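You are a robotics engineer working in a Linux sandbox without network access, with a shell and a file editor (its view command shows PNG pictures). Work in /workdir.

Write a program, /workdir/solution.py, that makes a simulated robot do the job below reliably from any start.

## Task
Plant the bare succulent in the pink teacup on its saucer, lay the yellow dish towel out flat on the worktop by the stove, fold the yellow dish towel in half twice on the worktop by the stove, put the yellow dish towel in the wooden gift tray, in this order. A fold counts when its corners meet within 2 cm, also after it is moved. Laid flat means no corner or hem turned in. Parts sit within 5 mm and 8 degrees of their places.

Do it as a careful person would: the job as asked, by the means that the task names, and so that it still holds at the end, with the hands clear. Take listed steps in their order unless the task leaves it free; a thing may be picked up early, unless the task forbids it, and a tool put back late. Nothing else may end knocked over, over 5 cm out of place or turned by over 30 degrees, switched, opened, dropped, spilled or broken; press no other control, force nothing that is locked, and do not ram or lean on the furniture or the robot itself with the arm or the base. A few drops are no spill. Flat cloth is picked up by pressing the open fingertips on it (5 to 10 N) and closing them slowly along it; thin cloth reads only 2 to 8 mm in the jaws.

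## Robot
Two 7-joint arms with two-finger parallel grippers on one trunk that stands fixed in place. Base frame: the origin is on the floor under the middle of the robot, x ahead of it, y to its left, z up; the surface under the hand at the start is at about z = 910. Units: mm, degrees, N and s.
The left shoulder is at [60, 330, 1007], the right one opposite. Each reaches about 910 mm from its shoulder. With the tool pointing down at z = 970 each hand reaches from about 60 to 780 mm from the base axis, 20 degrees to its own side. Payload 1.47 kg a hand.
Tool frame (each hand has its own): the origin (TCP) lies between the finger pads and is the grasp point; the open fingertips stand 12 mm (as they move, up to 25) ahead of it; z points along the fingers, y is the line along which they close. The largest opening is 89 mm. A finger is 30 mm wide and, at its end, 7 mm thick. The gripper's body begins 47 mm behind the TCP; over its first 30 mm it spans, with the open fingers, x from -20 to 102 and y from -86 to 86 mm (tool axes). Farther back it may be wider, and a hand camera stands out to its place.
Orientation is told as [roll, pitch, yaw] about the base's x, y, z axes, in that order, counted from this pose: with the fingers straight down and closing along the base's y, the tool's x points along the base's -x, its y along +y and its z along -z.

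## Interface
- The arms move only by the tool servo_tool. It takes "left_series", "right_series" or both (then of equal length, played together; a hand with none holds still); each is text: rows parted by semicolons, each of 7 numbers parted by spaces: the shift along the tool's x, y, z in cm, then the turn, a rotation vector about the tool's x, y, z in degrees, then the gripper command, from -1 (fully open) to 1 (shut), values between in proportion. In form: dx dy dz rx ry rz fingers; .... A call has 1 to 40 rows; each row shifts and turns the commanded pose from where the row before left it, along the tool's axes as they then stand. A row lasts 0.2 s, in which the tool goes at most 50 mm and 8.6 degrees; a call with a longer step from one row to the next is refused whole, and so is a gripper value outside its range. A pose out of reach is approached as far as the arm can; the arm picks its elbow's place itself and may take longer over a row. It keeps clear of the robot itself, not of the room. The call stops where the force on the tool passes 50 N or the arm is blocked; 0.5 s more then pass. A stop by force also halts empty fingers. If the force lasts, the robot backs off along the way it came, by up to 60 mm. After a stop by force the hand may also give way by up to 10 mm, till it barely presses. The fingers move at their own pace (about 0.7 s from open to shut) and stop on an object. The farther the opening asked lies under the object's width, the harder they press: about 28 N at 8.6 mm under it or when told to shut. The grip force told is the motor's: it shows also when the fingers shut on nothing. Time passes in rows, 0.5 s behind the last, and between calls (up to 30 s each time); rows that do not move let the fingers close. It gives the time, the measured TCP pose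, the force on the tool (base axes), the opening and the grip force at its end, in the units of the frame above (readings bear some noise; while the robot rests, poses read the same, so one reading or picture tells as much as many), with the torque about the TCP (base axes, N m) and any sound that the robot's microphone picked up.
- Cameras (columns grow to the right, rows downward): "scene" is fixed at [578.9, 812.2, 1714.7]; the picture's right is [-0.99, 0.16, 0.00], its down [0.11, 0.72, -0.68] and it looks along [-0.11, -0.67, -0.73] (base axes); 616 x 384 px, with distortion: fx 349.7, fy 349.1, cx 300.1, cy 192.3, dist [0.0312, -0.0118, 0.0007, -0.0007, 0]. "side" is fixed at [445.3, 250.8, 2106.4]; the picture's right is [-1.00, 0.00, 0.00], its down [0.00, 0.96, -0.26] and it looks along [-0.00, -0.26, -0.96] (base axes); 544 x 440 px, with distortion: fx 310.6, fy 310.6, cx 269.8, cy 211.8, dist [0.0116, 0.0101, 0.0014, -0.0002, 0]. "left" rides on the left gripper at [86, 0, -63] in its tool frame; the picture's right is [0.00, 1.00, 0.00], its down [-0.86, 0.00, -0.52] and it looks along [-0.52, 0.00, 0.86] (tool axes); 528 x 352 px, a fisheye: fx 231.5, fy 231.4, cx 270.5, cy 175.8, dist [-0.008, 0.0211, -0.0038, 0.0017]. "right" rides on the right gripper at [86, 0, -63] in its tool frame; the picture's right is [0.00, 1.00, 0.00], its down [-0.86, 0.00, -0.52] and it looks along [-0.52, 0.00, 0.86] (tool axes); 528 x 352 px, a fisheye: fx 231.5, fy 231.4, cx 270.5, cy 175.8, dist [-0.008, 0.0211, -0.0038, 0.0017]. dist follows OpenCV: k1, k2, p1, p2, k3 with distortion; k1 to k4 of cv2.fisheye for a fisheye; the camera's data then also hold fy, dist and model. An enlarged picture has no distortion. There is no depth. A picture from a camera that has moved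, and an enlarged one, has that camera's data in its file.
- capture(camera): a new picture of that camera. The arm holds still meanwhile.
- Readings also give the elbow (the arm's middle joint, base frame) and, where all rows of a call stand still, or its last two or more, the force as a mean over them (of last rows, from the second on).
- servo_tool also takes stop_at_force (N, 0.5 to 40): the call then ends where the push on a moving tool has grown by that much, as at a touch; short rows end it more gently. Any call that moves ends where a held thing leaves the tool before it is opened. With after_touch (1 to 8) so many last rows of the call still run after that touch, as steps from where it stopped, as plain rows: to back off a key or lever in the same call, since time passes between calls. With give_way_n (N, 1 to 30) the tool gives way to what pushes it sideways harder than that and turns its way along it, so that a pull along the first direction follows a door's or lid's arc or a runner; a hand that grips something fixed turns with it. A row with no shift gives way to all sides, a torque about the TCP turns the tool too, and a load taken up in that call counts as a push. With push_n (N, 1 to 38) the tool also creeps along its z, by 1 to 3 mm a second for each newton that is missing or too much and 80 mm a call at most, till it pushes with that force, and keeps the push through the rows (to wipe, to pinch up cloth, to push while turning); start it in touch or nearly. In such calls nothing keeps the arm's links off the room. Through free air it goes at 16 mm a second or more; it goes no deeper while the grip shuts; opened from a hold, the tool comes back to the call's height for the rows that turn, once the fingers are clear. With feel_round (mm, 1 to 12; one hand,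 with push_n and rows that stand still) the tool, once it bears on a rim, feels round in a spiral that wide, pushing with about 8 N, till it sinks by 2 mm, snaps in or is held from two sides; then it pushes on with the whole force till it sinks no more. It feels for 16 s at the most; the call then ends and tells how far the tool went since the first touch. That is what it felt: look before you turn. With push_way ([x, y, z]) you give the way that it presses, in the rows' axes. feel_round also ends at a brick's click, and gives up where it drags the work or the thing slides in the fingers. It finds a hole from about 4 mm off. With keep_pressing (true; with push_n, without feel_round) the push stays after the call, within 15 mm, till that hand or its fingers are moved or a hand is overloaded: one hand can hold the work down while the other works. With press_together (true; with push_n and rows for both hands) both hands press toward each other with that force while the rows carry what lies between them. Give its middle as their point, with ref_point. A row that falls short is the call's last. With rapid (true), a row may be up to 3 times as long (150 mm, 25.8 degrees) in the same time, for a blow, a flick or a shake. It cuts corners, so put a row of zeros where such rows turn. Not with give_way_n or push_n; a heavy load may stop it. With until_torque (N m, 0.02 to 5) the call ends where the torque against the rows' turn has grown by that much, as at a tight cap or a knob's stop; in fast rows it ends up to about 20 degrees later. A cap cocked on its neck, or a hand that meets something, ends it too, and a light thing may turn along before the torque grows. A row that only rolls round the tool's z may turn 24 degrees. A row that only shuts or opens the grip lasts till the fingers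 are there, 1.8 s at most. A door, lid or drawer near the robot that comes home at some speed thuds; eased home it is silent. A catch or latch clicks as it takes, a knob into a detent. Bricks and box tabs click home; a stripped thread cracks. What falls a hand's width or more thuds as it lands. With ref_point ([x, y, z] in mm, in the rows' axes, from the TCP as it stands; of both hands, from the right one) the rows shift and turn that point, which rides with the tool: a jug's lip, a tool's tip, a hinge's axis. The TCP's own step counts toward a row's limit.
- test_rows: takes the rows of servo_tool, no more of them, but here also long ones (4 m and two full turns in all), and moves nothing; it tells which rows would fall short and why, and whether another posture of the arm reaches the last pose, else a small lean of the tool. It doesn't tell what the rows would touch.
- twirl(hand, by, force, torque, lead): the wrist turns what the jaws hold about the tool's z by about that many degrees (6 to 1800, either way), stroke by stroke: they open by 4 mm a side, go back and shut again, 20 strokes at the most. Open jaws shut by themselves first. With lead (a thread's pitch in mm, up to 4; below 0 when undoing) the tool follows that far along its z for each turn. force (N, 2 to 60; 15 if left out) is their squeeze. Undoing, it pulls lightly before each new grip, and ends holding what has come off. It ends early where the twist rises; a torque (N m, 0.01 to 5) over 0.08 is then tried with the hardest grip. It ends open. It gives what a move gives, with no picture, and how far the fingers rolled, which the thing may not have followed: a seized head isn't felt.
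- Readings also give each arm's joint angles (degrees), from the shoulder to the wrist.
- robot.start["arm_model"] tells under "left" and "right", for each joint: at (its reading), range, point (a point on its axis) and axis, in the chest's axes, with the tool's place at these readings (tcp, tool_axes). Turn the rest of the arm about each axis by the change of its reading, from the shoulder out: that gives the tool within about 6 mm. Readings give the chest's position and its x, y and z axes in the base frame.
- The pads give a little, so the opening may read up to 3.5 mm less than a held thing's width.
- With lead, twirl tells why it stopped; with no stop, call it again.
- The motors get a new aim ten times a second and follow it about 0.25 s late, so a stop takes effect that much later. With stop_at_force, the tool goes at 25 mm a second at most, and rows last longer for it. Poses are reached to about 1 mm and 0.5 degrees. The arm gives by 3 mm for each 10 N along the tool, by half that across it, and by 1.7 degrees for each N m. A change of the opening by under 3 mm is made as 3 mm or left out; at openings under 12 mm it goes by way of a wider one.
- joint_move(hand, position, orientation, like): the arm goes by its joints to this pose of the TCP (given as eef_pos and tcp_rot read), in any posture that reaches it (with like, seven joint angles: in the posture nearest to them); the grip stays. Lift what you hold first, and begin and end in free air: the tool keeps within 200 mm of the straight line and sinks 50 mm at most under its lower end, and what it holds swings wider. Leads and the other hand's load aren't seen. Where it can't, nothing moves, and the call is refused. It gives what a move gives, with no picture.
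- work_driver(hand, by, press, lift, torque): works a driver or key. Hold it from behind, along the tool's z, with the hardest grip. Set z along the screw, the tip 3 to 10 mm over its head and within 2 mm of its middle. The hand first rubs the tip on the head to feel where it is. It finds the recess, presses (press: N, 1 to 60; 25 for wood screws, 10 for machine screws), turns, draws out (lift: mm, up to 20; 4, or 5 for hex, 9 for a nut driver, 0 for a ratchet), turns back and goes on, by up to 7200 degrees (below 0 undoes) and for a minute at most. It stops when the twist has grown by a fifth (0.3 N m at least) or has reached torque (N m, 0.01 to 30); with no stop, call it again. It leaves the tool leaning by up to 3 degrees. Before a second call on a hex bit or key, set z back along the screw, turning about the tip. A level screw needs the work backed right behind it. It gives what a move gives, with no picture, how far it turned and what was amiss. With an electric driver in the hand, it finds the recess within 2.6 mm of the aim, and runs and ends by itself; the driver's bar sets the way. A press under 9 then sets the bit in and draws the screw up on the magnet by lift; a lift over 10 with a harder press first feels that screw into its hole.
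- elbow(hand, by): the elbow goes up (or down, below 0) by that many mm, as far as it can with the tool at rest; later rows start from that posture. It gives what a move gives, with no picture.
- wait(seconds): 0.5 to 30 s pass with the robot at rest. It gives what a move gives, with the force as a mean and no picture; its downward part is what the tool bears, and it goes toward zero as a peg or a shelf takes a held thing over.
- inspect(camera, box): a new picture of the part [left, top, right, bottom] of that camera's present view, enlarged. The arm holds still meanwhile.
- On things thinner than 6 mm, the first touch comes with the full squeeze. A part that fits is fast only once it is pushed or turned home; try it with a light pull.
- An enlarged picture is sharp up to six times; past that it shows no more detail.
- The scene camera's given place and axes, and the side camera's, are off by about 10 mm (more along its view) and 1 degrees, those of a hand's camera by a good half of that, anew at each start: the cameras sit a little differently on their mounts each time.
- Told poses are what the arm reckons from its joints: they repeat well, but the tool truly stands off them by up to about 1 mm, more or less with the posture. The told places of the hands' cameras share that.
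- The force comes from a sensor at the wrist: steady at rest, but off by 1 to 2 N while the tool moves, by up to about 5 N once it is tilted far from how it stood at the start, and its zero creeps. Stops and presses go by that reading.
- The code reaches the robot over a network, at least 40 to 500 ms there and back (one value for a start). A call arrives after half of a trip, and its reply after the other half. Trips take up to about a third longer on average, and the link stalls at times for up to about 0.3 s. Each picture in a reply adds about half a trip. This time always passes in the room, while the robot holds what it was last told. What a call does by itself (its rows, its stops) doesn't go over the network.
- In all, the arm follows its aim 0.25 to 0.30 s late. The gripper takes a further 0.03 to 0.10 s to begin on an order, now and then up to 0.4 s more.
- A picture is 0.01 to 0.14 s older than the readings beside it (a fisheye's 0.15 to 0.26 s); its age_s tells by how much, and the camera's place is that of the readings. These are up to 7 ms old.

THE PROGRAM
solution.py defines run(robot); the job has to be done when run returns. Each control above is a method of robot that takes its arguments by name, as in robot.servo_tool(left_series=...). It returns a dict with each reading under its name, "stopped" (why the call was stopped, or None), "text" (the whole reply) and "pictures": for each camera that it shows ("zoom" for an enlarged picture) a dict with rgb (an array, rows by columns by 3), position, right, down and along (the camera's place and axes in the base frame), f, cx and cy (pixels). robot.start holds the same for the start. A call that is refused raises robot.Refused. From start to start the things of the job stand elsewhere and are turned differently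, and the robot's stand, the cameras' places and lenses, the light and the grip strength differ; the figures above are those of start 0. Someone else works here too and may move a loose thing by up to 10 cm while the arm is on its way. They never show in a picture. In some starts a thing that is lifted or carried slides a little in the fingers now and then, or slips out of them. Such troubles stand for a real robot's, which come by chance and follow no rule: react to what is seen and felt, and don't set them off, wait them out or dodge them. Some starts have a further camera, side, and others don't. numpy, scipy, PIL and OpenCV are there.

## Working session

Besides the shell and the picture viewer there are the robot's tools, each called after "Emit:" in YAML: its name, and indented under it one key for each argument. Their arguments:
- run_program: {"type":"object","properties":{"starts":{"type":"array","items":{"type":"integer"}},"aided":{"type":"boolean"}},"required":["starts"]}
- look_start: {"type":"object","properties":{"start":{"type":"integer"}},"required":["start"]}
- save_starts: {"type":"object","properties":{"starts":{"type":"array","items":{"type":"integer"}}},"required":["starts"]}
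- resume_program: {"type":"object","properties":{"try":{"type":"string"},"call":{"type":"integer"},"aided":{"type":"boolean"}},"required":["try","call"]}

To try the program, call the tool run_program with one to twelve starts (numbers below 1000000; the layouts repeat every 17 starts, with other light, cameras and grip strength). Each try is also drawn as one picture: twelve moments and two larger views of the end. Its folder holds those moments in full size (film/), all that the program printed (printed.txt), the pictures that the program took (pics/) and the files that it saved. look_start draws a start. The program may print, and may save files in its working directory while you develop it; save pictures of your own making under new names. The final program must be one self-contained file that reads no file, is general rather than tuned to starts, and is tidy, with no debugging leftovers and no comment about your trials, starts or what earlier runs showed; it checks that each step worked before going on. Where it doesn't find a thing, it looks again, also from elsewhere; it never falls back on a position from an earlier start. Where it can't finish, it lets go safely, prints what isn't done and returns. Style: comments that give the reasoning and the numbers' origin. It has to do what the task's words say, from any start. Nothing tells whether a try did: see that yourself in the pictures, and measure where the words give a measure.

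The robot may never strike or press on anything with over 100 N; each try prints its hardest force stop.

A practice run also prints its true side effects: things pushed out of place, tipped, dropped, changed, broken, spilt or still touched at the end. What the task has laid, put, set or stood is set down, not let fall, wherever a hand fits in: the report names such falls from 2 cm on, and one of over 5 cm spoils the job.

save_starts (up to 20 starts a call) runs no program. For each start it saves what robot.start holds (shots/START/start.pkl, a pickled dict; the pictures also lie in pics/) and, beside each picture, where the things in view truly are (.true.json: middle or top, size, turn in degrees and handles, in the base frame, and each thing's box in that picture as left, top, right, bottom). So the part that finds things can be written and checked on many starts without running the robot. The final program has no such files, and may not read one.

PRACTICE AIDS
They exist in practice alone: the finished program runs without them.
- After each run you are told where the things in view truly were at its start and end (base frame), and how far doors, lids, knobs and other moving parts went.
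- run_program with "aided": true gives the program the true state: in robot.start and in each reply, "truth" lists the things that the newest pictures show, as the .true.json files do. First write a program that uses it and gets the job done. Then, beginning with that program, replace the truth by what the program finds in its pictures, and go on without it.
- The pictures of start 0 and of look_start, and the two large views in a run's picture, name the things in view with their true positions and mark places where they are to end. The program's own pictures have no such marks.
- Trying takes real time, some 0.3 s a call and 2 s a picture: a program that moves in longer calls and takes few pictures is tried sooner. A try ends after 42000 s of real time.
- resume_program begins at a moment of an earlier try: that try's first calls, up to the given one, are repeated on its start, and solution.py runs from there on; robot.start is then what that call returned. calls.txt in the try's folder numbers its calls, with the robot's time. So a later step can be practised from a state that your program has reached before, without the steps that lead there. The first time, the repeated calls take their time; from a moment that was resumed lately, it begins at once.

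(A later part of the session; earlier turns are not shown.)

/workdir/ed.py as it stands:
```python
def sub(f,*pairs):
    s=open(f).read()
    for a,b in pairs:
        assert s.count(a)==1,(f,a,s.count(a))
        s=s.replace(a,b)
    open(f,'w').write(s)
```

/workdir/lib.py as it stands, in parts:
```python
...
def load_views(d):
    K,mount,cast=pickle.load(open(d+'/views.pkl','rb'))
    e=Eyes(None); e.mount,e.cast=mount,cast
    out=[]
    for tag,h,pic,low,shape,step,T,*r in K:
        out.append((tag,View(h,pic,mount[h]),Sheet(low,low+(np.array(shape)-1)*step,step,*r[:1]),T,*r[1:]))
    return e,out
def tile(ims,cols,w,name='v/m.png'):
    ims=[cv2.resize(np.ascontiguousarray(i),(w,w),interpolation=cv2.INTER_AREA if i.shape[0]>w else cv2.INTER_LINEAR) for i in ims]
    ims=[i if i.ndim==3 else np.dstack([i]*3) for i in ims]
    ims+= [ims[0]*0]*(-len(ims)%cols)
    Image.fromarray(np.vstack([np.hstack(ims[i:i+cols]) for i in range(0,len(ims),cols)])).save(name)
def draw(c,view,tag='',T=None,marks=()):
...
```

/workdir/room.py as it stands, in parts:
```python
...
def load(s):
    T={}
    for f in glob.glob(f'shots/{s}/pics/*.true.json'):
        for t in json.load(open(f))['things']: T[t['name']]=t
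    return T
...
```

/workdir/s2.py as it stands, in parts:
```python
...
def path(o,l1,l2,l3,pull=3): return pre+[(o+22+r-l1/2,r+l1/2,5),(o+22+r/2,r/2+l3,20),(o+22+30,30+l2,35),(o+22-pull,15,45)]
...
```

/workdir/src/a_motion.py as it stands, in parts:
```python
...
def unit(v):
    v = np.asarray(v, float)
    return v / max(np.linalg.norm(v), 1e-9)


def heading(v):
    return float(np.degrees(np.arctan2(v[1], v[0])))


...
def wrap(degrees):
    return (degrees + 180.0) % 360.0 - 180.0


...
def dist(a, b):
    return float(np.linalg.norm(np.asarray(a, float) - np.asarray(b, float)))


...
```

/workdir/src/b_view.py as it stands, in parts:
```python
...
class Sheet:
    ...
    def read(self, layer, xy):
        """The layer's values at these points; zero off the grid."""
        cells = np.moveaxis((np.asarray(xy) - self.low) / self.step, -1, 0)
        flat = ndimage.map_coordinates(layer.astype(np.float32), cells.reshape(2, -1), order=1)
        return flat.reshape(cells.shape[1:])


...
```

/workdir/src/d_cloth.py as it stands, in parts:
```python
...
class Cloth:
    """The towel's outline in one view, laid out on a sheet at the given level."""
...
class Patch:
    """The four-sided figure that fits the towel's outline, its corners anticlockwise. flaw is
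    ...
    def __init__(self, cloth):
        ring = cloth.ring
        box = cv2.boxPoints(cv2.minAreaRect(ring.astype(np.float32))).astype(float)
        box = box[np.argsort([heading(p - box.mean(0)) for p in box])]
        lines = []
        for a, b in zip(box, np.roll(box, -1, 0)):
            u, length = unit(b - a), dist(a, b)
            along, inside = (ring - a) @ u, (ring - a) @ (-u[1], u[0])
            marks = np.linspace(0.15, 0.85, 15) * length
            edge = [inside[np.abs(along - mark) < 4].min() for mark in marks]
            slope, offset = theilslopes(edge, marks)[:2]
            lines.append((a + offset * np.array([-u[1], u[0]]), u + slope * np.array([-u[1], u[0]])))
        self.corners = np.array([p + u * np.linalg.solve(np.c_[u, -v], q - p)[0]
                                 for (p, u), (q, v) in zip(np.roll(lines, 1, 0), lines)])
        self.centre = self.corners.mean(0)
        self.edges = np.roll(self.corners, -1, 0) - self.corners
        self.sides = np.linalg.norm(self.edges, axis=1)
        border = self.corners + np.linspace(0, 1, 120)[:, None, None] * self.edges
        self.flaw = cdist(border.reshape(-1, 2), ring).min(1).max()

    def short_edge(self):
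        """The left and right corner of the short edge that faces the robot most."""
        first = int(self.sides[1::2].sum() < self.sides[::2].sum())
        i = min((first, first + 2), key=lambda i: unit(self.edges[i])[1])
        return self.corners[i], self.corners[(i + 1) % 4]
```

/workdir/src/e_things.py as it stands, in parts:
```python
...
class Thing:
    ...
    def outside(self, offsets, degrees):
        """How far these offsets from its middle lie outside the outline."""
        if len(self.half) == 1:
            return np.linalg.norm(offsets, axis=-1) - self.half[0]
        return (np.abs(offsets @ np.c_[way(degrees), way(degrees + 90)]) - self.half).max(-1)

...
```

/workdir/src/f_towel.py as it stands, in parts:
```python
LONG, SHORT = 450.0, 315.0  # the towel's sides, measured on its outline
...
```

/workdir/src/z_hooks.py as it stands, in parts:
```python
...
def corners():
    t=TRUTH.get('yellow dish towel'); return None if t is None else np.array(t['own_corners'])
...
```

```bash
cd /workdir; ls shots | tr '\n' ' '; python3 - <<'EOF'
import json,glob
for s in range(17):
    seen={}
    for f in glob.glob(f'shots/{s}/**/*.true.json',recursive=True):
        d=json.load(open(f)); d=d if isinstance(d,list) else d.get('things',d)
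        for t in d:
            seen[t['name']]=t
    w=seen.get('worktop by the stove'); tr=seen.get('tray')
    print(s,w and (w.get('top'),w.get('size')),tr and (tr.get('top'),tr.get('size'),tr.get('yaw')),[ (k,v.get('centre') or v.get('top')) for k,v in seen.items() if (v.get('centre') or v.get('top'))[1]>tr['top'][1]+50][:3])
EOF
ls runs/051_start1/film
```

```text
0 1 10 11 12 13 14 15 16 2 3 4 5 6 7 8 9 0 ([510.0, 0.0, 910.0], [1322.0, 624.0]) ([572.0, 393.0, 917.0], [236.0, 306.0], -112.0) []
1 ([510.0, -200.0, 910.0], [1322.0, 624.0]) ([636.0, 195.0, 917.0], [236.0, 306.0], -94.0) []
2 ([510.0, 100.0, 910.0], [1322.0, 624.0]) ([492.0, 491.0, 917.0], [236.0, 306.0], -96.0) []
3 ([510.0, 0.0, 910.0], [1322.0, 624.0]) ([496.0, 391.0, 917.0], [236.0, 306.0], -96.0) []
4 ([510.0, 0.0, 910.0], [1322.0, 624.0]) ([535.0, 471.0, 917.0], [236.0, 306.0], -83.0) []
5 ([510.0, 0.0, 910.0], [1322.0, 624.0]) ([524.0, 473.0, 917.0], [236.0, 306.0], -102.0) []
6 ([510.0, -100.0, 910.0], [1322.0, 624.0]) ([552.0, 305.0, 917.0], [236.0, 306.0], -117.0) []
7 ([510.0, 0.0, 910.0], [1322.0, 624.0]) ([516.0, 366.0, 917.0], [236.0, 306.0], -96.0) []
8 ([510.0, 0.0, 910.0], [1322.0, 624.0]) ([564.0, 311.0, 917.0], [236.0, 306.0], -96.0) []
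9 ([510.0, -50.0, 910.0], [1322.0, 624.0]) ([499.0, 310.0, 917.0], [236.0, 306.0], -84.0) []
10 ([510.0, -50.0, 910.0], [1322.0, 624.0]) ([618.0, 326.0, 917.0], [236.0, 306.0], -78.0) []
11 ([510.0, 100.0, 910.0], [1322.0, 624.0]) ([567.0, 504.0, 917.0], [236.0, 306.0], -117.0) []
12 ([510.0, 0.0, 910.0], [1322.0, 624.0]) ([577.0, 433.0, 917.0], [236.0, 306.0], -92.0) []
13 ([510.0, -100.0, 910.0], [1322.0, 624.0]) ([602.0, 372.0, 917.0], [236.0, 306.0], -85.0) []
14 ([510.0, 0.0, 910.0], [1322.0, 624.0]) ([566.0, 410.0, 917.0], [236.0, 306.0], -92.0) []
15 ([510.0, 0.0, 910.0], [1322.0, 624.0]) ([616.0, 467.0, 917.0], [236.0, 306.0], -94.0) []
16 ([510.0, 50.0, 910.0], [1322.0, 624.0]) ([542.0, 518.0, 917.0], [236.0, 306.0], -92.0) []
00_0s.png
01_41s.png
02_64s.png
03_105s.png
04_151s.png
05_194s.png
06_275s.png
07_350s.png
08_491s.png
09_678s.png
10_762s.png
11_861s.png
```

View /workdir/runs/051_start1/film.png

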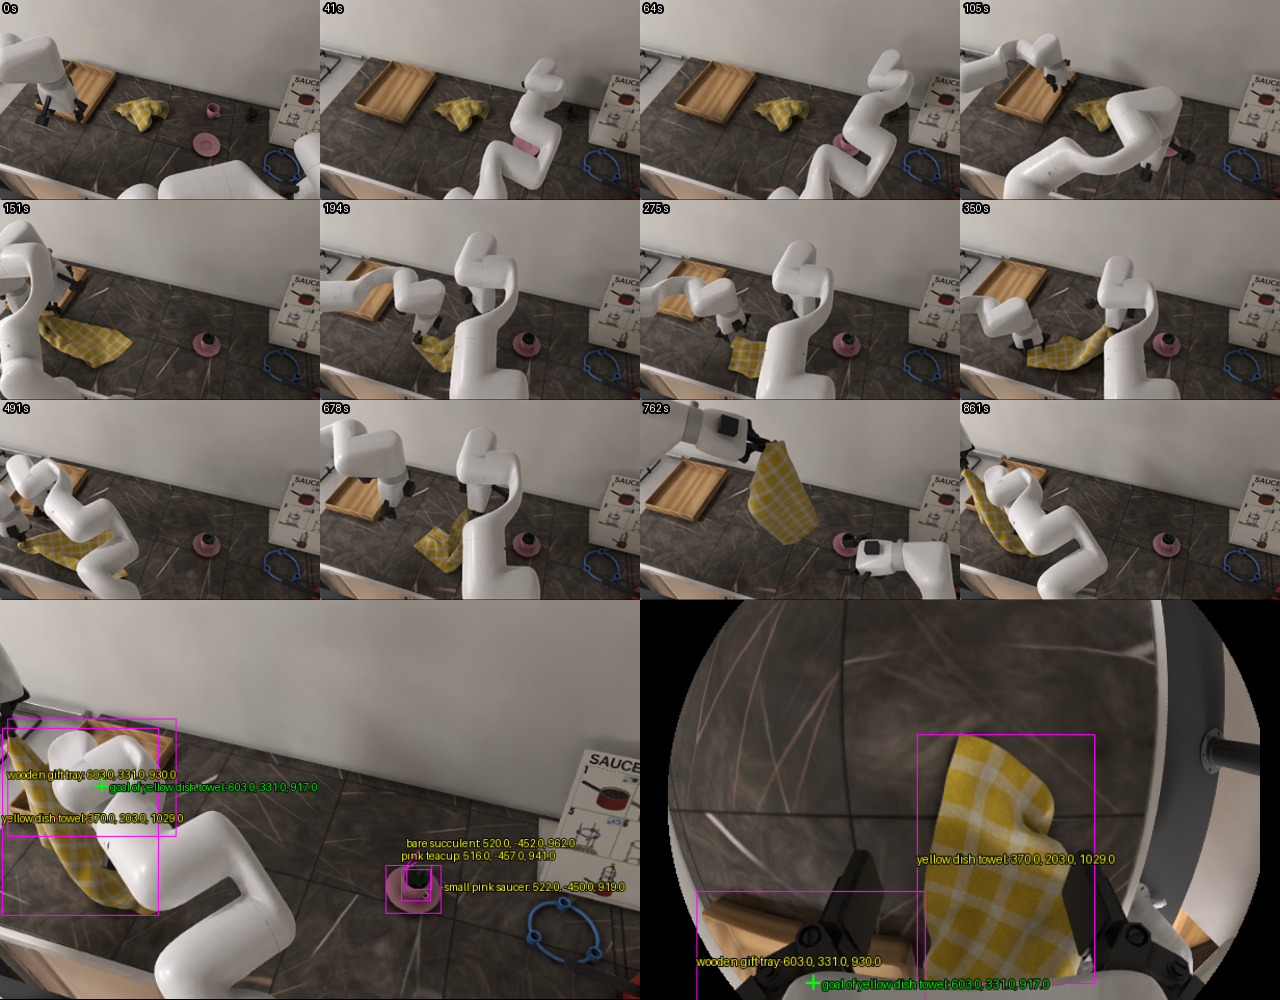

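```bash
cd /workdir; mkdir -p bak; cp -r src bak/src051; cat > /tmp/e.py <<'EOF'
import sys; sys.path.insert(0,'/workdir')
from ed import sub
s=open('src/d_cloth.py').read()
i=s.index('        self.flaw = cdist(')
s=s[:i]+'''        self.flaw = cdist(border.reshape(-1, 2), ring).min(1).max()
        # The side that faces the robot, whether it is a long one, and the turn that squares it.
        front = np.argmin(self.edges[:, 1] / self.sides)
        self.crosswise = self.sides[front] + self.sides[front - 2] > self.sides.sum() / 2
        self.slant = wrap(-90 - heading(self.edges[front]))
        self.hems = [self.hem(ring, i) for i in np.roll(range(4), -front)]

    def hem(self, ring, i):
        """A side's ends, left and right as seen from outside. Where more than a small corner is
        missing, it ends where the outline leaves it."""
        a, u = self.corners[i], unit(self.edges[i])
        along, inside = (ring - a) @ u, np.abs((ring - a) @ (-u[1], u[0]))
        along = along[inside < inside.min() + 20]
        return np.array([corner if cdist([corner], ring).min() < 32 else a + end * u
                         for corner, end in ((a, along.min()), (a + self.edges[i], along.max()))])
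'''
open('src/d_cloth.py','w').write(s)
EOF
python3 /tmp/e.py; cat lib.py | head -40
```

```text
import glob,pickle,time
import numpy as np
from PIL import Image
DEBUG=True
for _f in sorted(glob.glob('/workdir/src/[a-j]_*.py')): exec(compile(open(_f).read(),_f,'exec'))
np.set_printoptions(precision=2, suppress=True, linewidth=200)
def load_views(d):
    K,mount,cast=pickle.load(open(d+'/views.pkl','rb'))
    e=Eyes(None); e.mount,e.cast=mount,cast
    out=[]
    for tag,h,pic,low,shape,step,T,*r in K:
        out.append((tag,View(h,pic,mount[h]),Sheet(low,low+(np.array(shape)-1)*step,step,*r[:1]),T,*r[1:]))
    return e,out
def tile(ims,cols,w,name='v/m.png'):
    ims=[cv2.resize(np.ascontiguousarray(i),(w,w),interpolation=cv2.INTER_AREA if i.shape[0]>w else cv2.INTER_LINEAR) for i in ims]
    ims=[i if i.ndim==3 else np.dstack([i]*3) for i in ims]
    ims+= [ims[0]*0]*(-len(ims)%cols)
    Image.fromarray(np.vstack([np.hstack(ims[i:i+cols]) for i in range(0,len(ims),cols)])).save(name)
def draw(c,view,tag='',T=None,marks=()):
    rgb,_=view.lay_out(c.sheet, c.level); im=np.ascontiguousarray(rgb.copy()); im[~c.seen]//=3
    f=lambda p: tuple(int(round(v)) for v in ((np.array(p[:2])-c.sheet.low)/c.sheet.step)[::-1])
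    k=max(1,im.shape[0]//300)
    if len(c.ring): cv2.polylines(im,[np.array([f(p) for p in c.ring])],True,(255,0,0),k)
    for t in c.tips():
        for h in t.hems: cv2.line(im,f(t.xy),f(t.xy+25*way(h)),(0,0,255),k+1)
    if T and 'yellow dish towel' in T:
        for p in T['yellow dish towel']['own_corners']: cv2.circle(im,f(p),3*k,(0,255,255),k)
    for m in marks: cv2.circle(im,f(m),3*k,(255,0,255),-1)
    cv2.putText(im,tag,(3,14*k),0,.45*k,(0,255,0),k)
    return im
import json,os
def load_pic(f):
    p=json.load(open(f[:-3]+'json')); p['rgb']=np.array(Image.open(f).convert('RGB')); return p
class FakeArms:
    def __init__(s,pics): s.pics=pics
    def move(s,*a,**k): return True
    def call(s,name,**k):
        if name=='capture': return {'pictures':{k['camera']:s.pics[k['camera']].pop(0)}}
def load_survey(d):
    c=d+'/svy.pkl'
```

```bash
cd /workdir; cat > t18.py <<'EOF'
from lib import *
import sys
ims=[]
for d in sorted(glob.glob(sys.argv[1])):
    e,V=load_views(d); last=None
    for tag,view,sheet,T,*r in V:
        if 'is_flat' not in tag: continue
        c=Cloth(e,view,sheet)
        if c.area<0.33*LONG*SHORT: continue
        p=Patch(c); key=tuple(np.round(p.sides/6))
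        if key==last or p.flaw<10 and p.sides.min()>300: continue
        last=key
        print(d[-7:],tag,'area %.2f'%(c.area/LONG/SHORT),'cross',p.crosswise,'slant %.0f'%p.slant,'hems',[int(dist(*h)) for h in p.hems],'flaw %.0f'%p.flaw)
        im=draw(c,view,d[-2:]+' '+tag[:3],T)
        f=lambda q: tuple(int(round(v)) for v in ((np.array(q[:2])-c.sheet.low)/c.sheet.step)[::-1])
        for h in p.hems: cv2.line(im,f(h[0]),f(h[1]),(255,0,255),2)
        ims.append(im)
tile(ims,7,240)
EOF
python3 t18.py 'runs/051_*'
```

```text
_start0 214is_flat area 0.85 cross False slant -0 hems [283, 452, 246, 446] flaw 22
_start0 247is_flat area 0.89 cross False slant -1 hems [276, 455, 277, 452] flaw 7
_start0 280is_flat area 0.91 cross False slant -1 hems [278, 457, 278, 460] flaw 8
_start0 313is_flat area 0.91 cross False slant -3 hems [279, 458, 278, 459] flaw 7
_start0 345is_flat area 0.91 cross False slant -1 hems [279, 459, 277, 459] flaw 7
_start0 415is_flat area 0.59 cross False slant 0 hems [171, 422, 219, 448] flaw 14
_start0 418is_flat area 0.60 cross False slant -1 hems [169, 422, 219, 450] flaw 14
_start1 279is_flat area 0.37 cross False slant 28 hems [93, 261, 144, 311] flaw 97
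_start1 282is_flat area 0.37 cross False slant 29 hems [93, 261, 146, 311] flaw 100
_start1 377is_flat area 0.38 cross True slant -11 hems [241, 142, 314, 133] flaw 40
_start1 382is_flat area 0.38 cross True slant -10 hems [242, 140, 311, 133] flaw 44
start10 135is_flat area 0.87 cross False slant 1 hems [327, 432, 256, 423] flaw 15
start11 140is_flat area 0.93 cross False slant 4 hems [330, 458, 258, 445] flaw 14
start11 157is_flat area 0.94 cross False slant 4 hems [330, 460, 260, 445] flaw 15
start12 124is_flat area 0.94 cross False slant 2 hems [323, 451, 275, 437] flaw 11
start14 200is_flat area 0.93 cross False slant 15 hems [322, 449, 284, 452] flaw 24
start14 203is_flat area 0.94 cross False slant 15 hems [322, 448, 287, 456] flaw 20
start16 168is_flat area 0.62 cross False slant 12 hems [190, 478, 227, 423] flaw 27
start16 171is_flat area 0.63 cross False slant 34 hems [92, 457, 227, 400] flaw 92
_start3 196is_flat area 0.88 cross False slant 3 hems [329, 441, 244, 446] flaw 15
_start3 213is_flat area 0.89 cross False slant 2 hems [329, 441, 246, 447] flaw 16
_start5 144is_flat area 0.83 cross False slant 22 hems [339, 476, 254, 359] flaw 27
_start5 147is_flat area 0.83 cross False slant 22 hems [338, 475, 255, 358] flaw 28
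_start5 167is_flat area 0.83 cross False slant 22 hems [338, 477, 255, 358] flaw 27
_start7 206is_flat area 0.86 cross False slant -2 hems [338, 415, 236, 456] flaw 23
_start8 154is_flat area 0.89 cross False slant 3 hems [279, 448, 273, 457] flaw 9
_start8 187is_flat area 0.90 cross False slant -2 hems [278, 454, 274, 455] flaw 9
_start8 219is_flat area 0.90 cross False slant -1 hems [280, 458, 274, 460] flaw 5
_start8 252is_flat area 0.91 cross False slant -0 hems [281, 461, 276, 457] flaw 7
_start8 285is_flat area 0.91 cross False slant 0 hems [279, 458, 276, 462] flaw 7
_start8 419is_flat area 0.68 cross False slant -5 hems [210, 412, 246, 463] flaw 22
```

View /workdir/v/m.png

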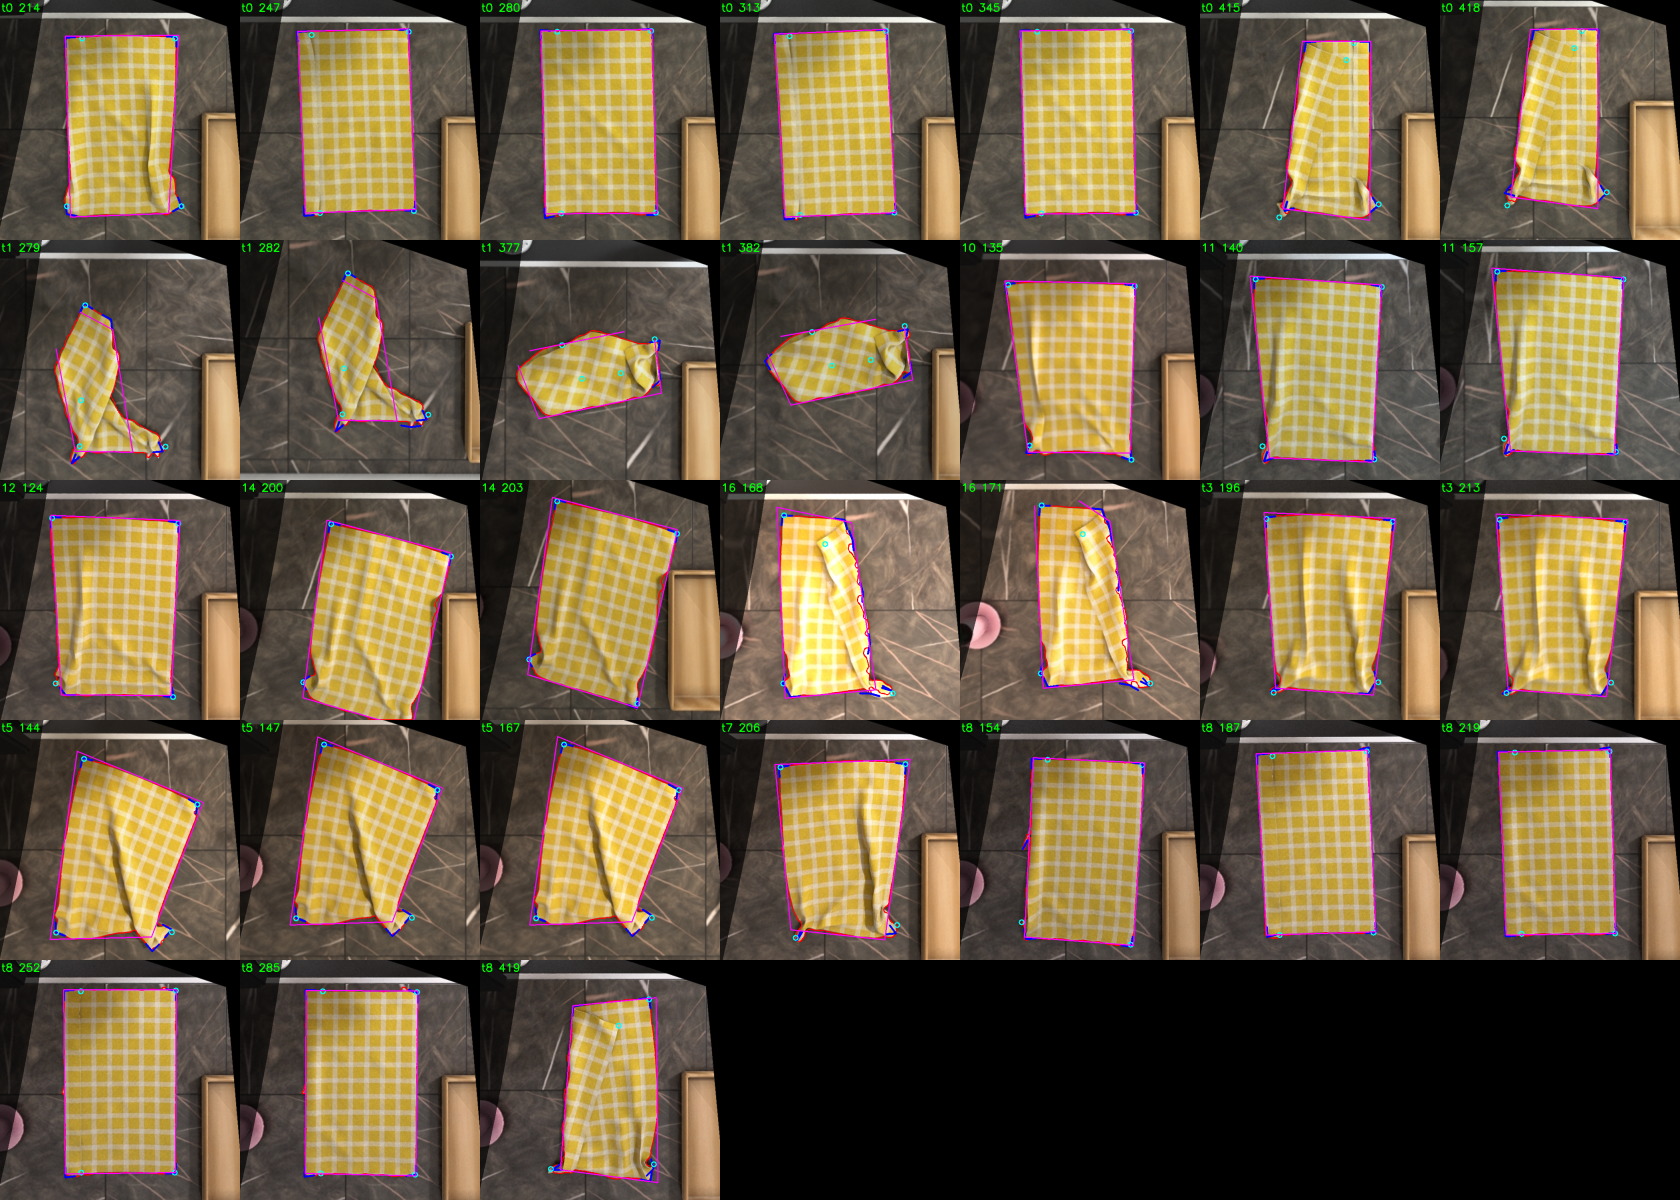

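```bash
cd /workdir && wc -l src/*.py && cat src/a_motion.py
```

```text
   261 src/a_motion.py
   125 src/b_view.py
    70 src/c_eyes.py
     8 src/cal3.py
     2 src/cal6.py
   131 src/d_cloth.py
    23 src/e1.py
    34 src/e10.py
    15 src/e11.py
    78 src/e12.py
    22 src/e13.py
    11 src/e14.py
    15 src/e15.py
    15 src/e16.py
    42 src/e17.py
    19 src/e18.py
     2 src/e19.py
    14 src/e2.py
    17 src/e20.py
    14 src/e21.py
    21 src/e22.py
    18 src/e23.py
    53 src/e24.py
    29 src/e25.py
    13 src/e26.py
    22 src/e27.py
    22 src/e28.py
    10 src/e29.py
    15 src/e3.py
    28 src/e30.py
    23 src/e31.py
     9 src/e32.py
    16 src/e4.py
    19 src/e5.py
    15 src/e6.py
    43 src/e7.py
    17 src/e8.py
    15 src/e9.py
    96 src/e_things.py
   265 src/f_towel.py
   257 src/g_fold.py
   228 src/h_plant.py
    60 src/i_tray.py
    80 src/j_main.py
     4 src/p1.py
    45 src/x_debug.py
    19 src/x_exp.py
    50 src/xlib.py
    48 src/y_dev.py
   124 src/z_hooks.py
  2582 total
from contextlib import suppress

import cv2
import numpy as np
from scipy import ndimage
from scipy.optimize import least_squares
from scipy.spatial.distance import cdist
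from scipy.spatial.transform import Rotation
from scipy.stats import theilslopes

HANDS = ("left", "right")
OTHER = {"left": "right", "right": "left"}
SHOULDER = {"left": np.array([60.0, 330.0]), "right": np.array([60.0, -330.0])}
FINGERS_DOWN = np.diag([-1.0, 1.0, -1.0])  # the tool's axes at roll = pitch = yaw = 0
OPEN = 89.0                                # the largest opening, mm
UP = np.array([0.0, 0.0, 1.0])
SIDE = {"left": 1.0, "right": -1.0}        # the sign of y on each hand's own side
INWARD = {"left": 270.0, "right": 90.0}    # the yaw at which the cameras face each other
CRUISE = 1090.0                            # a TCP height that clears all but the far clutter


    """Things are not as a step needs them; the hands let go and the step begins anew."""


class Failed(Exception):
    """A step that could not be done; the text says why."""


def persist(step, let_go, done=None, tries=6):
    """Does the step till it runs through or, if it has a test, till that passes."""
    trouble = "it did not come out right"
    for left in range(tries, -1, -1):
        try:
            if done and done():
                return
            if left:
                step()
                if not done:
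                    return
        except Again as error:
            trouble = str(error)
            let_go()
    raise Failed(trouble)


def unit(v):
    v = np.asarray(v, float)
    return v / max(np.linalg.norm(v), 1e-9)


def heading(v):
    return float(np.degrees(np.arctan2(v[1], v[0])))


def way(degrees):
    return np.array([np.cos(np.radians(degrees)), np.sin(np.radians(degrees))])


def wrap(degrees):
    return (degrees + 180.0) % 360.0 - 180.0


def at(xy, z):
    return np.array([xy[0], xy[1], z], float)


def dist(a, b):
    return float(np.linalg.norm(np.asarray(a, float) - np.asarray(b, float)))


class Pose:
    """A tool pose with its opening.

    yaw is where the hand's camera faces with the fingers down (the jaws close across that
    way), and is not wrapped, so that it also says which way round the wrist goes. lean is a
    level vector: the fingers swing out toward it by its length in degrees.
    """

    def __init__(self, p, yaw, lean=(0.0, 0.0), width=OPEN):
        self.p, self.yaw = np.array(p, float), float(yaw)
        self.lean, self.width = np.array(lean, float), float(width)

    def but(self, **changes):
        return Pose(**{**vars(self), **changes})

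    def shifted(self, by):
        return self.but(p=self.p + by)

    def toward(self, other, share):
        return Pose(**{k: v + (getattr(other, k) - v) * share for k, v in vars(self).items()})

    @property
    def axes(self):
        swing = Rotation.from_rotvec([self.lean[1], -self.lean[0], 0.0], degrees=True)
        return (swing * Rotation.from_euler("z", self.yaw, degrees=True)).as_matrix() @ FINGERS_DOWN


def wrist_yaw(hand, xy, yaw):
    """The turn of this yaw that the wrist has: its stops lie where the camera faces away
    from the shoulder, so it covers the one full turn from that heading on."""
    out = heading(np.asarray(xy[:2]) - SHOULDER[hand])
    return out + (yaw - out) % 360.0


def wrist_room(hand, xy, yaw):
    """Degrees between this yaw and the wrist's stops."""
    return abs(wrap(yaw - heading(np.asarray(xy[:2]) - SHOULDER[hand])))


def stretch(hand, pose):
    """How far the wrist's bend would lie from the shoulder. By the arm's model the bend is
    247 mm behind the TCP and 76 mm beside the tool's axis, and the straight arm spans 649 mm."""
    z = pose.axes[:, 2]
    back = pose.p - 247 * z - at(SHOULDER[hand], 1007)
    return float(np.hypot(back @ z, np.linalg.norm(np.cross(back, z)) - 76))


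def in_reach(hand, pose, toward=None):
    """The pose with the least lean that brings it well within reach. The lean is along the
    tool's x unless a heading is given, so that both fingertips stay level."""
    for degrees in range(0, 81, 2):
        for side in (way(pose.yaw), -way(pose.yaw)) if toward is None else (way(toward),):
            leaned = pose.but(lean=pose.lean + degrees * side)
            if stretch(hand, leaned) < 628:
                return leaned
    return pose


def raised(hand, pose):
    """A high pose within reach: the fingers lean away from the shoulder as far as it takes."""
    return in_reach(hand, pose, heading(pose.p[:2] - SHOULDER[hand]))


def parked(hand):
    return Pose((270, SIDE[hand] * 400, 1200), INWARD[hand])


class Arms:
    """Turns poses in the base frame into rows, and keeps the newest readings."""

    def __init__(self, robot):
        self.robot, self.now = robot, robot.start
        self.aim = {}
        for hand in HANDS:
            held = self.now[hand + "_grip_force"] > 5
            self.aim[hand] = self.measured(hand, 0.0 if held else self.opening(hand))

    def call(self, name, **arguments):
        reply = getattr(self.robot, name)(**arguments)
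        if "left_eef_pos" in reply:
            self.now = reply
        return reply

    def axes(self, hand):
        turn = Rotation.from_euler("xyz", self.now[hand + "_tcp_rot"], degrees=True)
        return turn.as_matrix() @ FINGERS_DOWN

    def place(self, hand):
        return np.array(self.now[hand + "_eef_pos"], float)

    def opening(self, hand):
        return float(self.now[hand + "_gripper_width"])

    def force(self, hand):
        return np.array(self.now[hand + "_wrist_force"], float)

    def measured(self, hand, width):
        axes, p = self.axes(hand), self.place(hand)
        lean = unit(axes[:2, 2]) * np.degrees(np.arccos(np.clip(-axes[2, 2], -1, 1)))
        turn = Pose(p, 0, lean).axes.T @ axes
        yaw = -heading(turn[:2, 0])
        # The last joint reads zero with the camera facing the shoulder; it settles the turn.
        last = self.now[hand + "_joint angles"][6] * (1 if hand == "left" else -1)
        rough = heading(p[:2] - SHOULDER[hand]) + 180 + last
        return Pose(p, rough + wrap(yaw - rough), lean, width)

    def plan(self, goals, speed, turn_rate, least_rows):
        """Poses row by row through the goals, the hands in step."""
        track = {hand: [self.aim[hand]] for hand in goals}
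        for leg in zip(*goals.values()):
            rows = least_rows
            for hand, goal in zip(goals, leg):
                start = track[hand][-1]
                turn = abs(goal.yaw - start.yaw) + dist(goal.lean, start.lean)
                rows = max(rows, dist(goal.p, start.p) / (0.2 * speed), turn / (0.2 * turn_rate))
            rows = int(np.ceil(rows - 0.005))
            for hand, goal in zip(goals, leg):
                start = track[hand][-1]
                track[hand] += [start.toward(goal, (i + 1) / rows) for i in range(rows)]
        return track

    @staticmethod
    def series(poses):
        rows = []
        for a, b in zip(poses, poses[1:]):
            shift = a.axes.T @ (b.p - a.p) / 10
            turn = Rotation.from_matrix(a.axes.T @ b.axes).as_rotvec(degrees=True)
            grip = np.clip(1 - 2 * b.width / OPEN, -1, 1)
            rows.append(" ".join(f"{v:.4f}" for v in (*shift, *turn, grip)))
        return "; ".join(rows)

    def move(self, goals, speed=230.0, turn_rate=42.0, least_rows=1, **options):
        """Moves the hands through their goals ({hand: pose or list of poses}); True if all
        arrived. The default paces are just under a row's limits of 50 mm and 8.6 degrees."""
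        goals = {h: g if isinstance(g, list) else [g] for h, g in goals.items()}
        track = self.plan(goals, speed, turn_rate, least_rows)
        rows = len(next(iter(track.values()))) - 1
        for first in range(0, rows, 40):
            part = {hand: poses[first:first + 41] for hand, poses in track.items()}
            reply = self.call("servo_tool", **options,
                              **{h + "_series": self.series(p) for h, p in part.items()})
            arrived = not reply["stopped"]
            for hand, poses in part.items():
                real = self.measured(hand, poses[-1].width)
                arrived &= dist(real.p, poses[-1].p) < 8 or "push_n" in options
                # Rows count from the commanded pose, from which a loaded arm stands off.
                loaded = np.linalg.norm(self.force(hand)) > 3 and not options
                self.aim[hand] = poses[-1] if arrived and loaded else real
            if not arrived:
                return False
        return True

    def askew(self, hand):
        """Near a joint's stop the arm swings its elbow out, and leaves it there till the forearm
        comes down on the worktop. With the elbow on top the third joint reads zero."""
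        return abs(self.now[hand + "_joint angles"][2]) > 40

    def straighten(self, hand, pose):
        """Takes a pose in free air by the joints, with the elbow on top."""
        out = heading(pose.p[:2] - SHOULDER[hand])
        like = [-SIDE[hand] * out, 0, 0, 90, 0, 90, SIDE[hand] * (pose.yaw - out - 180)]
        turn = Rotation.from_matrix(pose.axes @ FINGERS_DOWN).as_euler("xyz", degrees=True)
        with suppress(self.robot.Refused):  # then the arm goes on as it stands
            self.call("joint_move", hand=hand, position=pose.p.tolist(), orientation=turn.tolist(), like=like)
        self.aim[hand] = self.measured(hand, self.aim[hand].width)

    def arch(self, hand, goal):
        """The way up, across and down to the goal, never low over the things."""
        start = self.aim[hand]
        level = max(CRUISE, min(start.p[2], goal.p[2]))
        return [raised(hand, pose.but(p=at(pose.p, max(pose.p[2], level)))) for pose in (start, goal)] + [goal]

    def travel(self, goals):
        """Takes empty hands to their goals ({hand: pose}); True if all arrived."""
        for short in (False, True):
            if short or any(map(self.askew, goals)):
                tops = {hand: self.arch(hand, goal)[:2] for hand, goal in goals.items()}
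                self.move(tops, least_rows=0)
                for hand in goals:
                    if (short or self.askew(hand)) and self.place(hand)[2] > CRUISE - 20:
                        self.straighten(hand, tops[hand][1])
            arrived = self.move({hand: self.arch(hand, goal) for hand, goal in goals.items()}, least_rows=0)
            if arrived or self.now["stopped"]:
                break
        return arrived

    def touch(self, hand, depth, force=3.0, speed=25.0):
        """Lowers the hand till it meets something; False if nothing came within the depth."""
        self.move({hand: self.aim[hand].shifted(-depth * UP)}, speed, stop_at_force=force)
        return bool(self.now["stopped"])
```

```bash
cd /workdir && cat src/d_cloth.py
```

```text
def gap_to(mask, step):
    """Each cell's distance from the mask, mm."""
    return cv2.distanceTransform((~mask).astype(np.uint8), cv2.DIST_L2, cv2.DIST_MASK_PRECISE) * step


def closed(mask, radius, step):
    return gap_to(gap_to(mask, step) > radius, step) > radius - step


def largest(mask):
    labels, count = ndimage.label(mask)
    return labels == 1 + np.argmax(np.bincount(labels.ravel(), minlength=2)[1:]) if count else mask


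def outline(mask, sheet):
    """The mask's outer edge, anticlockwise from above, a point every 2 mm."""
    contours, _ = cv2.findContours(mask.astype(np.uint8), cv2.RETR_EXTERNAL, cv2.CHAIN_APPROX_NONE)
    ring = sheet.point(max(contours, key=len)[:, 0, ::-1])
    ring = ndimage.gaussian_filter1d(ring, 1.0, axis=0, mode="wrap")
    if cv2.contourArea(ring.astype(np.float32), True) < 0:
        ring = ring[::-1]
    ring = np.vstack([ring, ring[:1]])
    run = np.r_[0, np.cumsum(np.linalg.norm(np.diff(ring, axis=0), axis=1))]
    return np.array([np.interp(np.arange(0, run[-1], 2.0), run, v) for v in ring.T]).T


class Tip:
    """A pointed place of the towel's outline. Its two hems leave it along the headings
    hems[0] and hems[1]; the cloth lies anticlockwise from the first."""

    def __init__(self, xy, hems):
        self.xy, self.hems = np.array(xy, float), tuple(hems)
        self.angle = (hems[1] - hems[0]) % 360
        self.inward = hems[0] + self.angle / 2
        self.square = 72 < self.angle < 108  # as a corner of the cloth is, unless it is folded


class Cloth:
    """The towel's outline in one view, laid out on a sheet at the given level."""

    def __init__(self, eyes, view, sheet, level=TABLE + 2):
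        self.sheet, self.view, self.level, step = sheet, view, level, sheet.step
        light, red, yellow, self.seen = eyes.tones(view, sheet, level)
        # The checks measure about 1 in green over blue and 0.1 in red over green; the tray's
        # wood has 0.25 and 0.13.
        checks = self.seen & (yellow - 2 * red > 0.3) & (yellow > 0.45) & (red > -0.15)
        checks = ndimage.binary_opening(checks, iterations=max(1, round(1.5 / step)))
        # The bands between them, and along some hems, are 14 mm wide, no darker than the
        # checks, less red than wood and warmer than glare; the worktop is half as bright.
        blur = lambda layer: cv2.GaussianBlur(layer.astype(np.float32), (0, 0), 12 / step)
        shade = blur(light * checks) / np.maximum(blur(checks), 1e-6)
        bright = light > np.maximum(shade, np.sum(light * checks) / max(checks.sum(), 1) - 0.15) - 0.3
        bands = bright & (yellow - 3 * red > 0.03) & (yellow + red > -0.13)
        # The worktop's front has a white trim, from which only a band's tint of 0.28 tells it.
        tinted = checks | bands & (yellow > 0.15) & (gap_to(checks, step) < 16)
        bands &= sheet.xy[..., 0] > FRONT + 20
        body = bands & (gap_to(checks, step) < 24) | closed(tinted, 9, step)
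        body = ndimage.binary_opening(body & self.seen, iterations=max(1, round(1.5 / step)))
        self.mask = ndimage.binary_fill_holes(largest(closed(body, 4, step)))
        self.area = self.mask.sum() * step ** 2
        self.yellow, self.found = yellow, self.area > 2000  # a few checks at least
        self.ring = outline(self.mask, sheet) if self.found else np.zeros((0, 2))

    def tips(self):
        """The outline's corners of under 130 degrees that lie well inside the view."""
        ring, found = self.ring, []
        if len(ring) < 60:
            return found
        ahead, behind = np.roll(ring, -14, 0) - ring, np.roll(ring, 14, 0) - ring
        angle = np.degrees(np.arctan2(*behind.T[::-1]) - np.arctan2(*ahead.T[::-1])) % 360
        clear = self.sheet.read(gap_to(~np.pad(self.seen[1:-1, 1:-1], 1), self.sheet.step), ring) > 5
        for i in np.flatnonzero((angle == ndimage.minimum_filter1d(angle, 21, mode="wrap"))
                                & (angle < 130) & clear):
            lines = []
            for sign in (1, -1):
                arm = ring[(i + sign * np.arange(3, 26)) % len(ring)]
                along = np.linalg.svd(arm - arm.mean(0))[2][0]
                lines.append((arm.mean(0), along * np.sign(along @ (arm[-1] - arm[0]))))
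            (p, u), (q, v) = lines
            meet = p + u * np.linalg.lstsq(np.c_[u, -v], q - p, rcond=None)[0][0]
            found.append(Tip(meet if dist(meet, ring[i]) < 8 else ring[i], (heading(u), heading(v))))
        return found

    def weave(self, xy, radius):
        """The heading of the pattern's bands round a place, to a quarter turn."""
        near = np.linalg.norm(self.sheet.xy - xy, axis=-1) < radius
        near &= gap_to(~self.mask, self.sheet.step) > 4
        gx, gy = np.gradient(cv2.GaussianBlur(self.yellow, (0, 0), 1.5 / self.sheet.step))
        slope = (gx + 1j * gy)[near]
        return float(np.degrees(np.angle(np.sum(slope ** 4 / (np.abs(slope) ** 2 + 1e-12)))) / 4)


class Patch:
    """The four-sided figure that fits the towel's outline, its corners anticlockwise. flaw is
    how far its border strays from the outline: a turned-in corner or a flap shows there."""

    def __init__(self, cloth):
        ring = cloth.ring
        box = cv2.boxPoints(cv2.minAreaRect(ring.astype(np.float32))).astype(float)
        box = box[np.argsort([heading(p - box.mean(0)) for p in box])]
        lines = []
        for a, b in zip(box, np.roll(box, -1, 0)):
            u, length = unit(b - a), dist(a, b)
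            along, inside = (ring - a) @ u, (ring - a) @ (-u[1], u[0])
            marks = np.linspace(0.15, 0.85, 15) * length
            edge = [inside[np.abs(along - mark) < 4].min() for mark in marks]
            slope, offset = theilslopes(edge, marks)[:2]
            lines.append((a + offset * np.array([-u[1], u[0]]), u + slope * np.array([-u[1], u[0]])))
        self.corners = np.array([p + u * np.linalg.solve(np.c_[u, -v], q - p)[0]
                                 for (p, u), (q, v) in zip(np.roll(lines, 1, 0), lines)])
        self.centre = self.corners.mean(0)
        self.edges = np.roll(self.corners, -1, 0) - self.corners
        self.sides = np.linalg.norm(self.edges, axis=1)
        border = self.corners + np.linspace(0, 1, 120)[:, None, None] * self.edges
        self.flaw = cdist(border.reshape(-1, 2), ring).min(1).max()
        # The side that faces the robot, whether it is a long one, and the turn that squares it.
        front = np.argmin(self.edges[:, 1] / self.sides)
        self.crosswise = self.sides[front] + self.sides[front - 2] > self.sides.sum() / 2
        self.slant = wrap(-90 - heading(self.edges[front]))
        self.hems = [self.hem(ring, i) for i in np.roll(range(4), -front)]

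    def hem(self, ring, i):
        """A side's ends, left and right as seen from outside. Where more than a small corner is
        missing, it ends where the outline leaves it."""
        a, u = self.corners[i], unit(self.edges[i])
        along, inside = (ring - a) @ u, np.abs((ring - a) @ (-u[1], u[0]))
        along = along[inside < inside.min() + 20]
        return np.array([corner if cdist([corner], ring).min() < 32 else a + end * u
                         for corner, end in ((a, along.min()), (a + self.edges[i], along.max()))])
```

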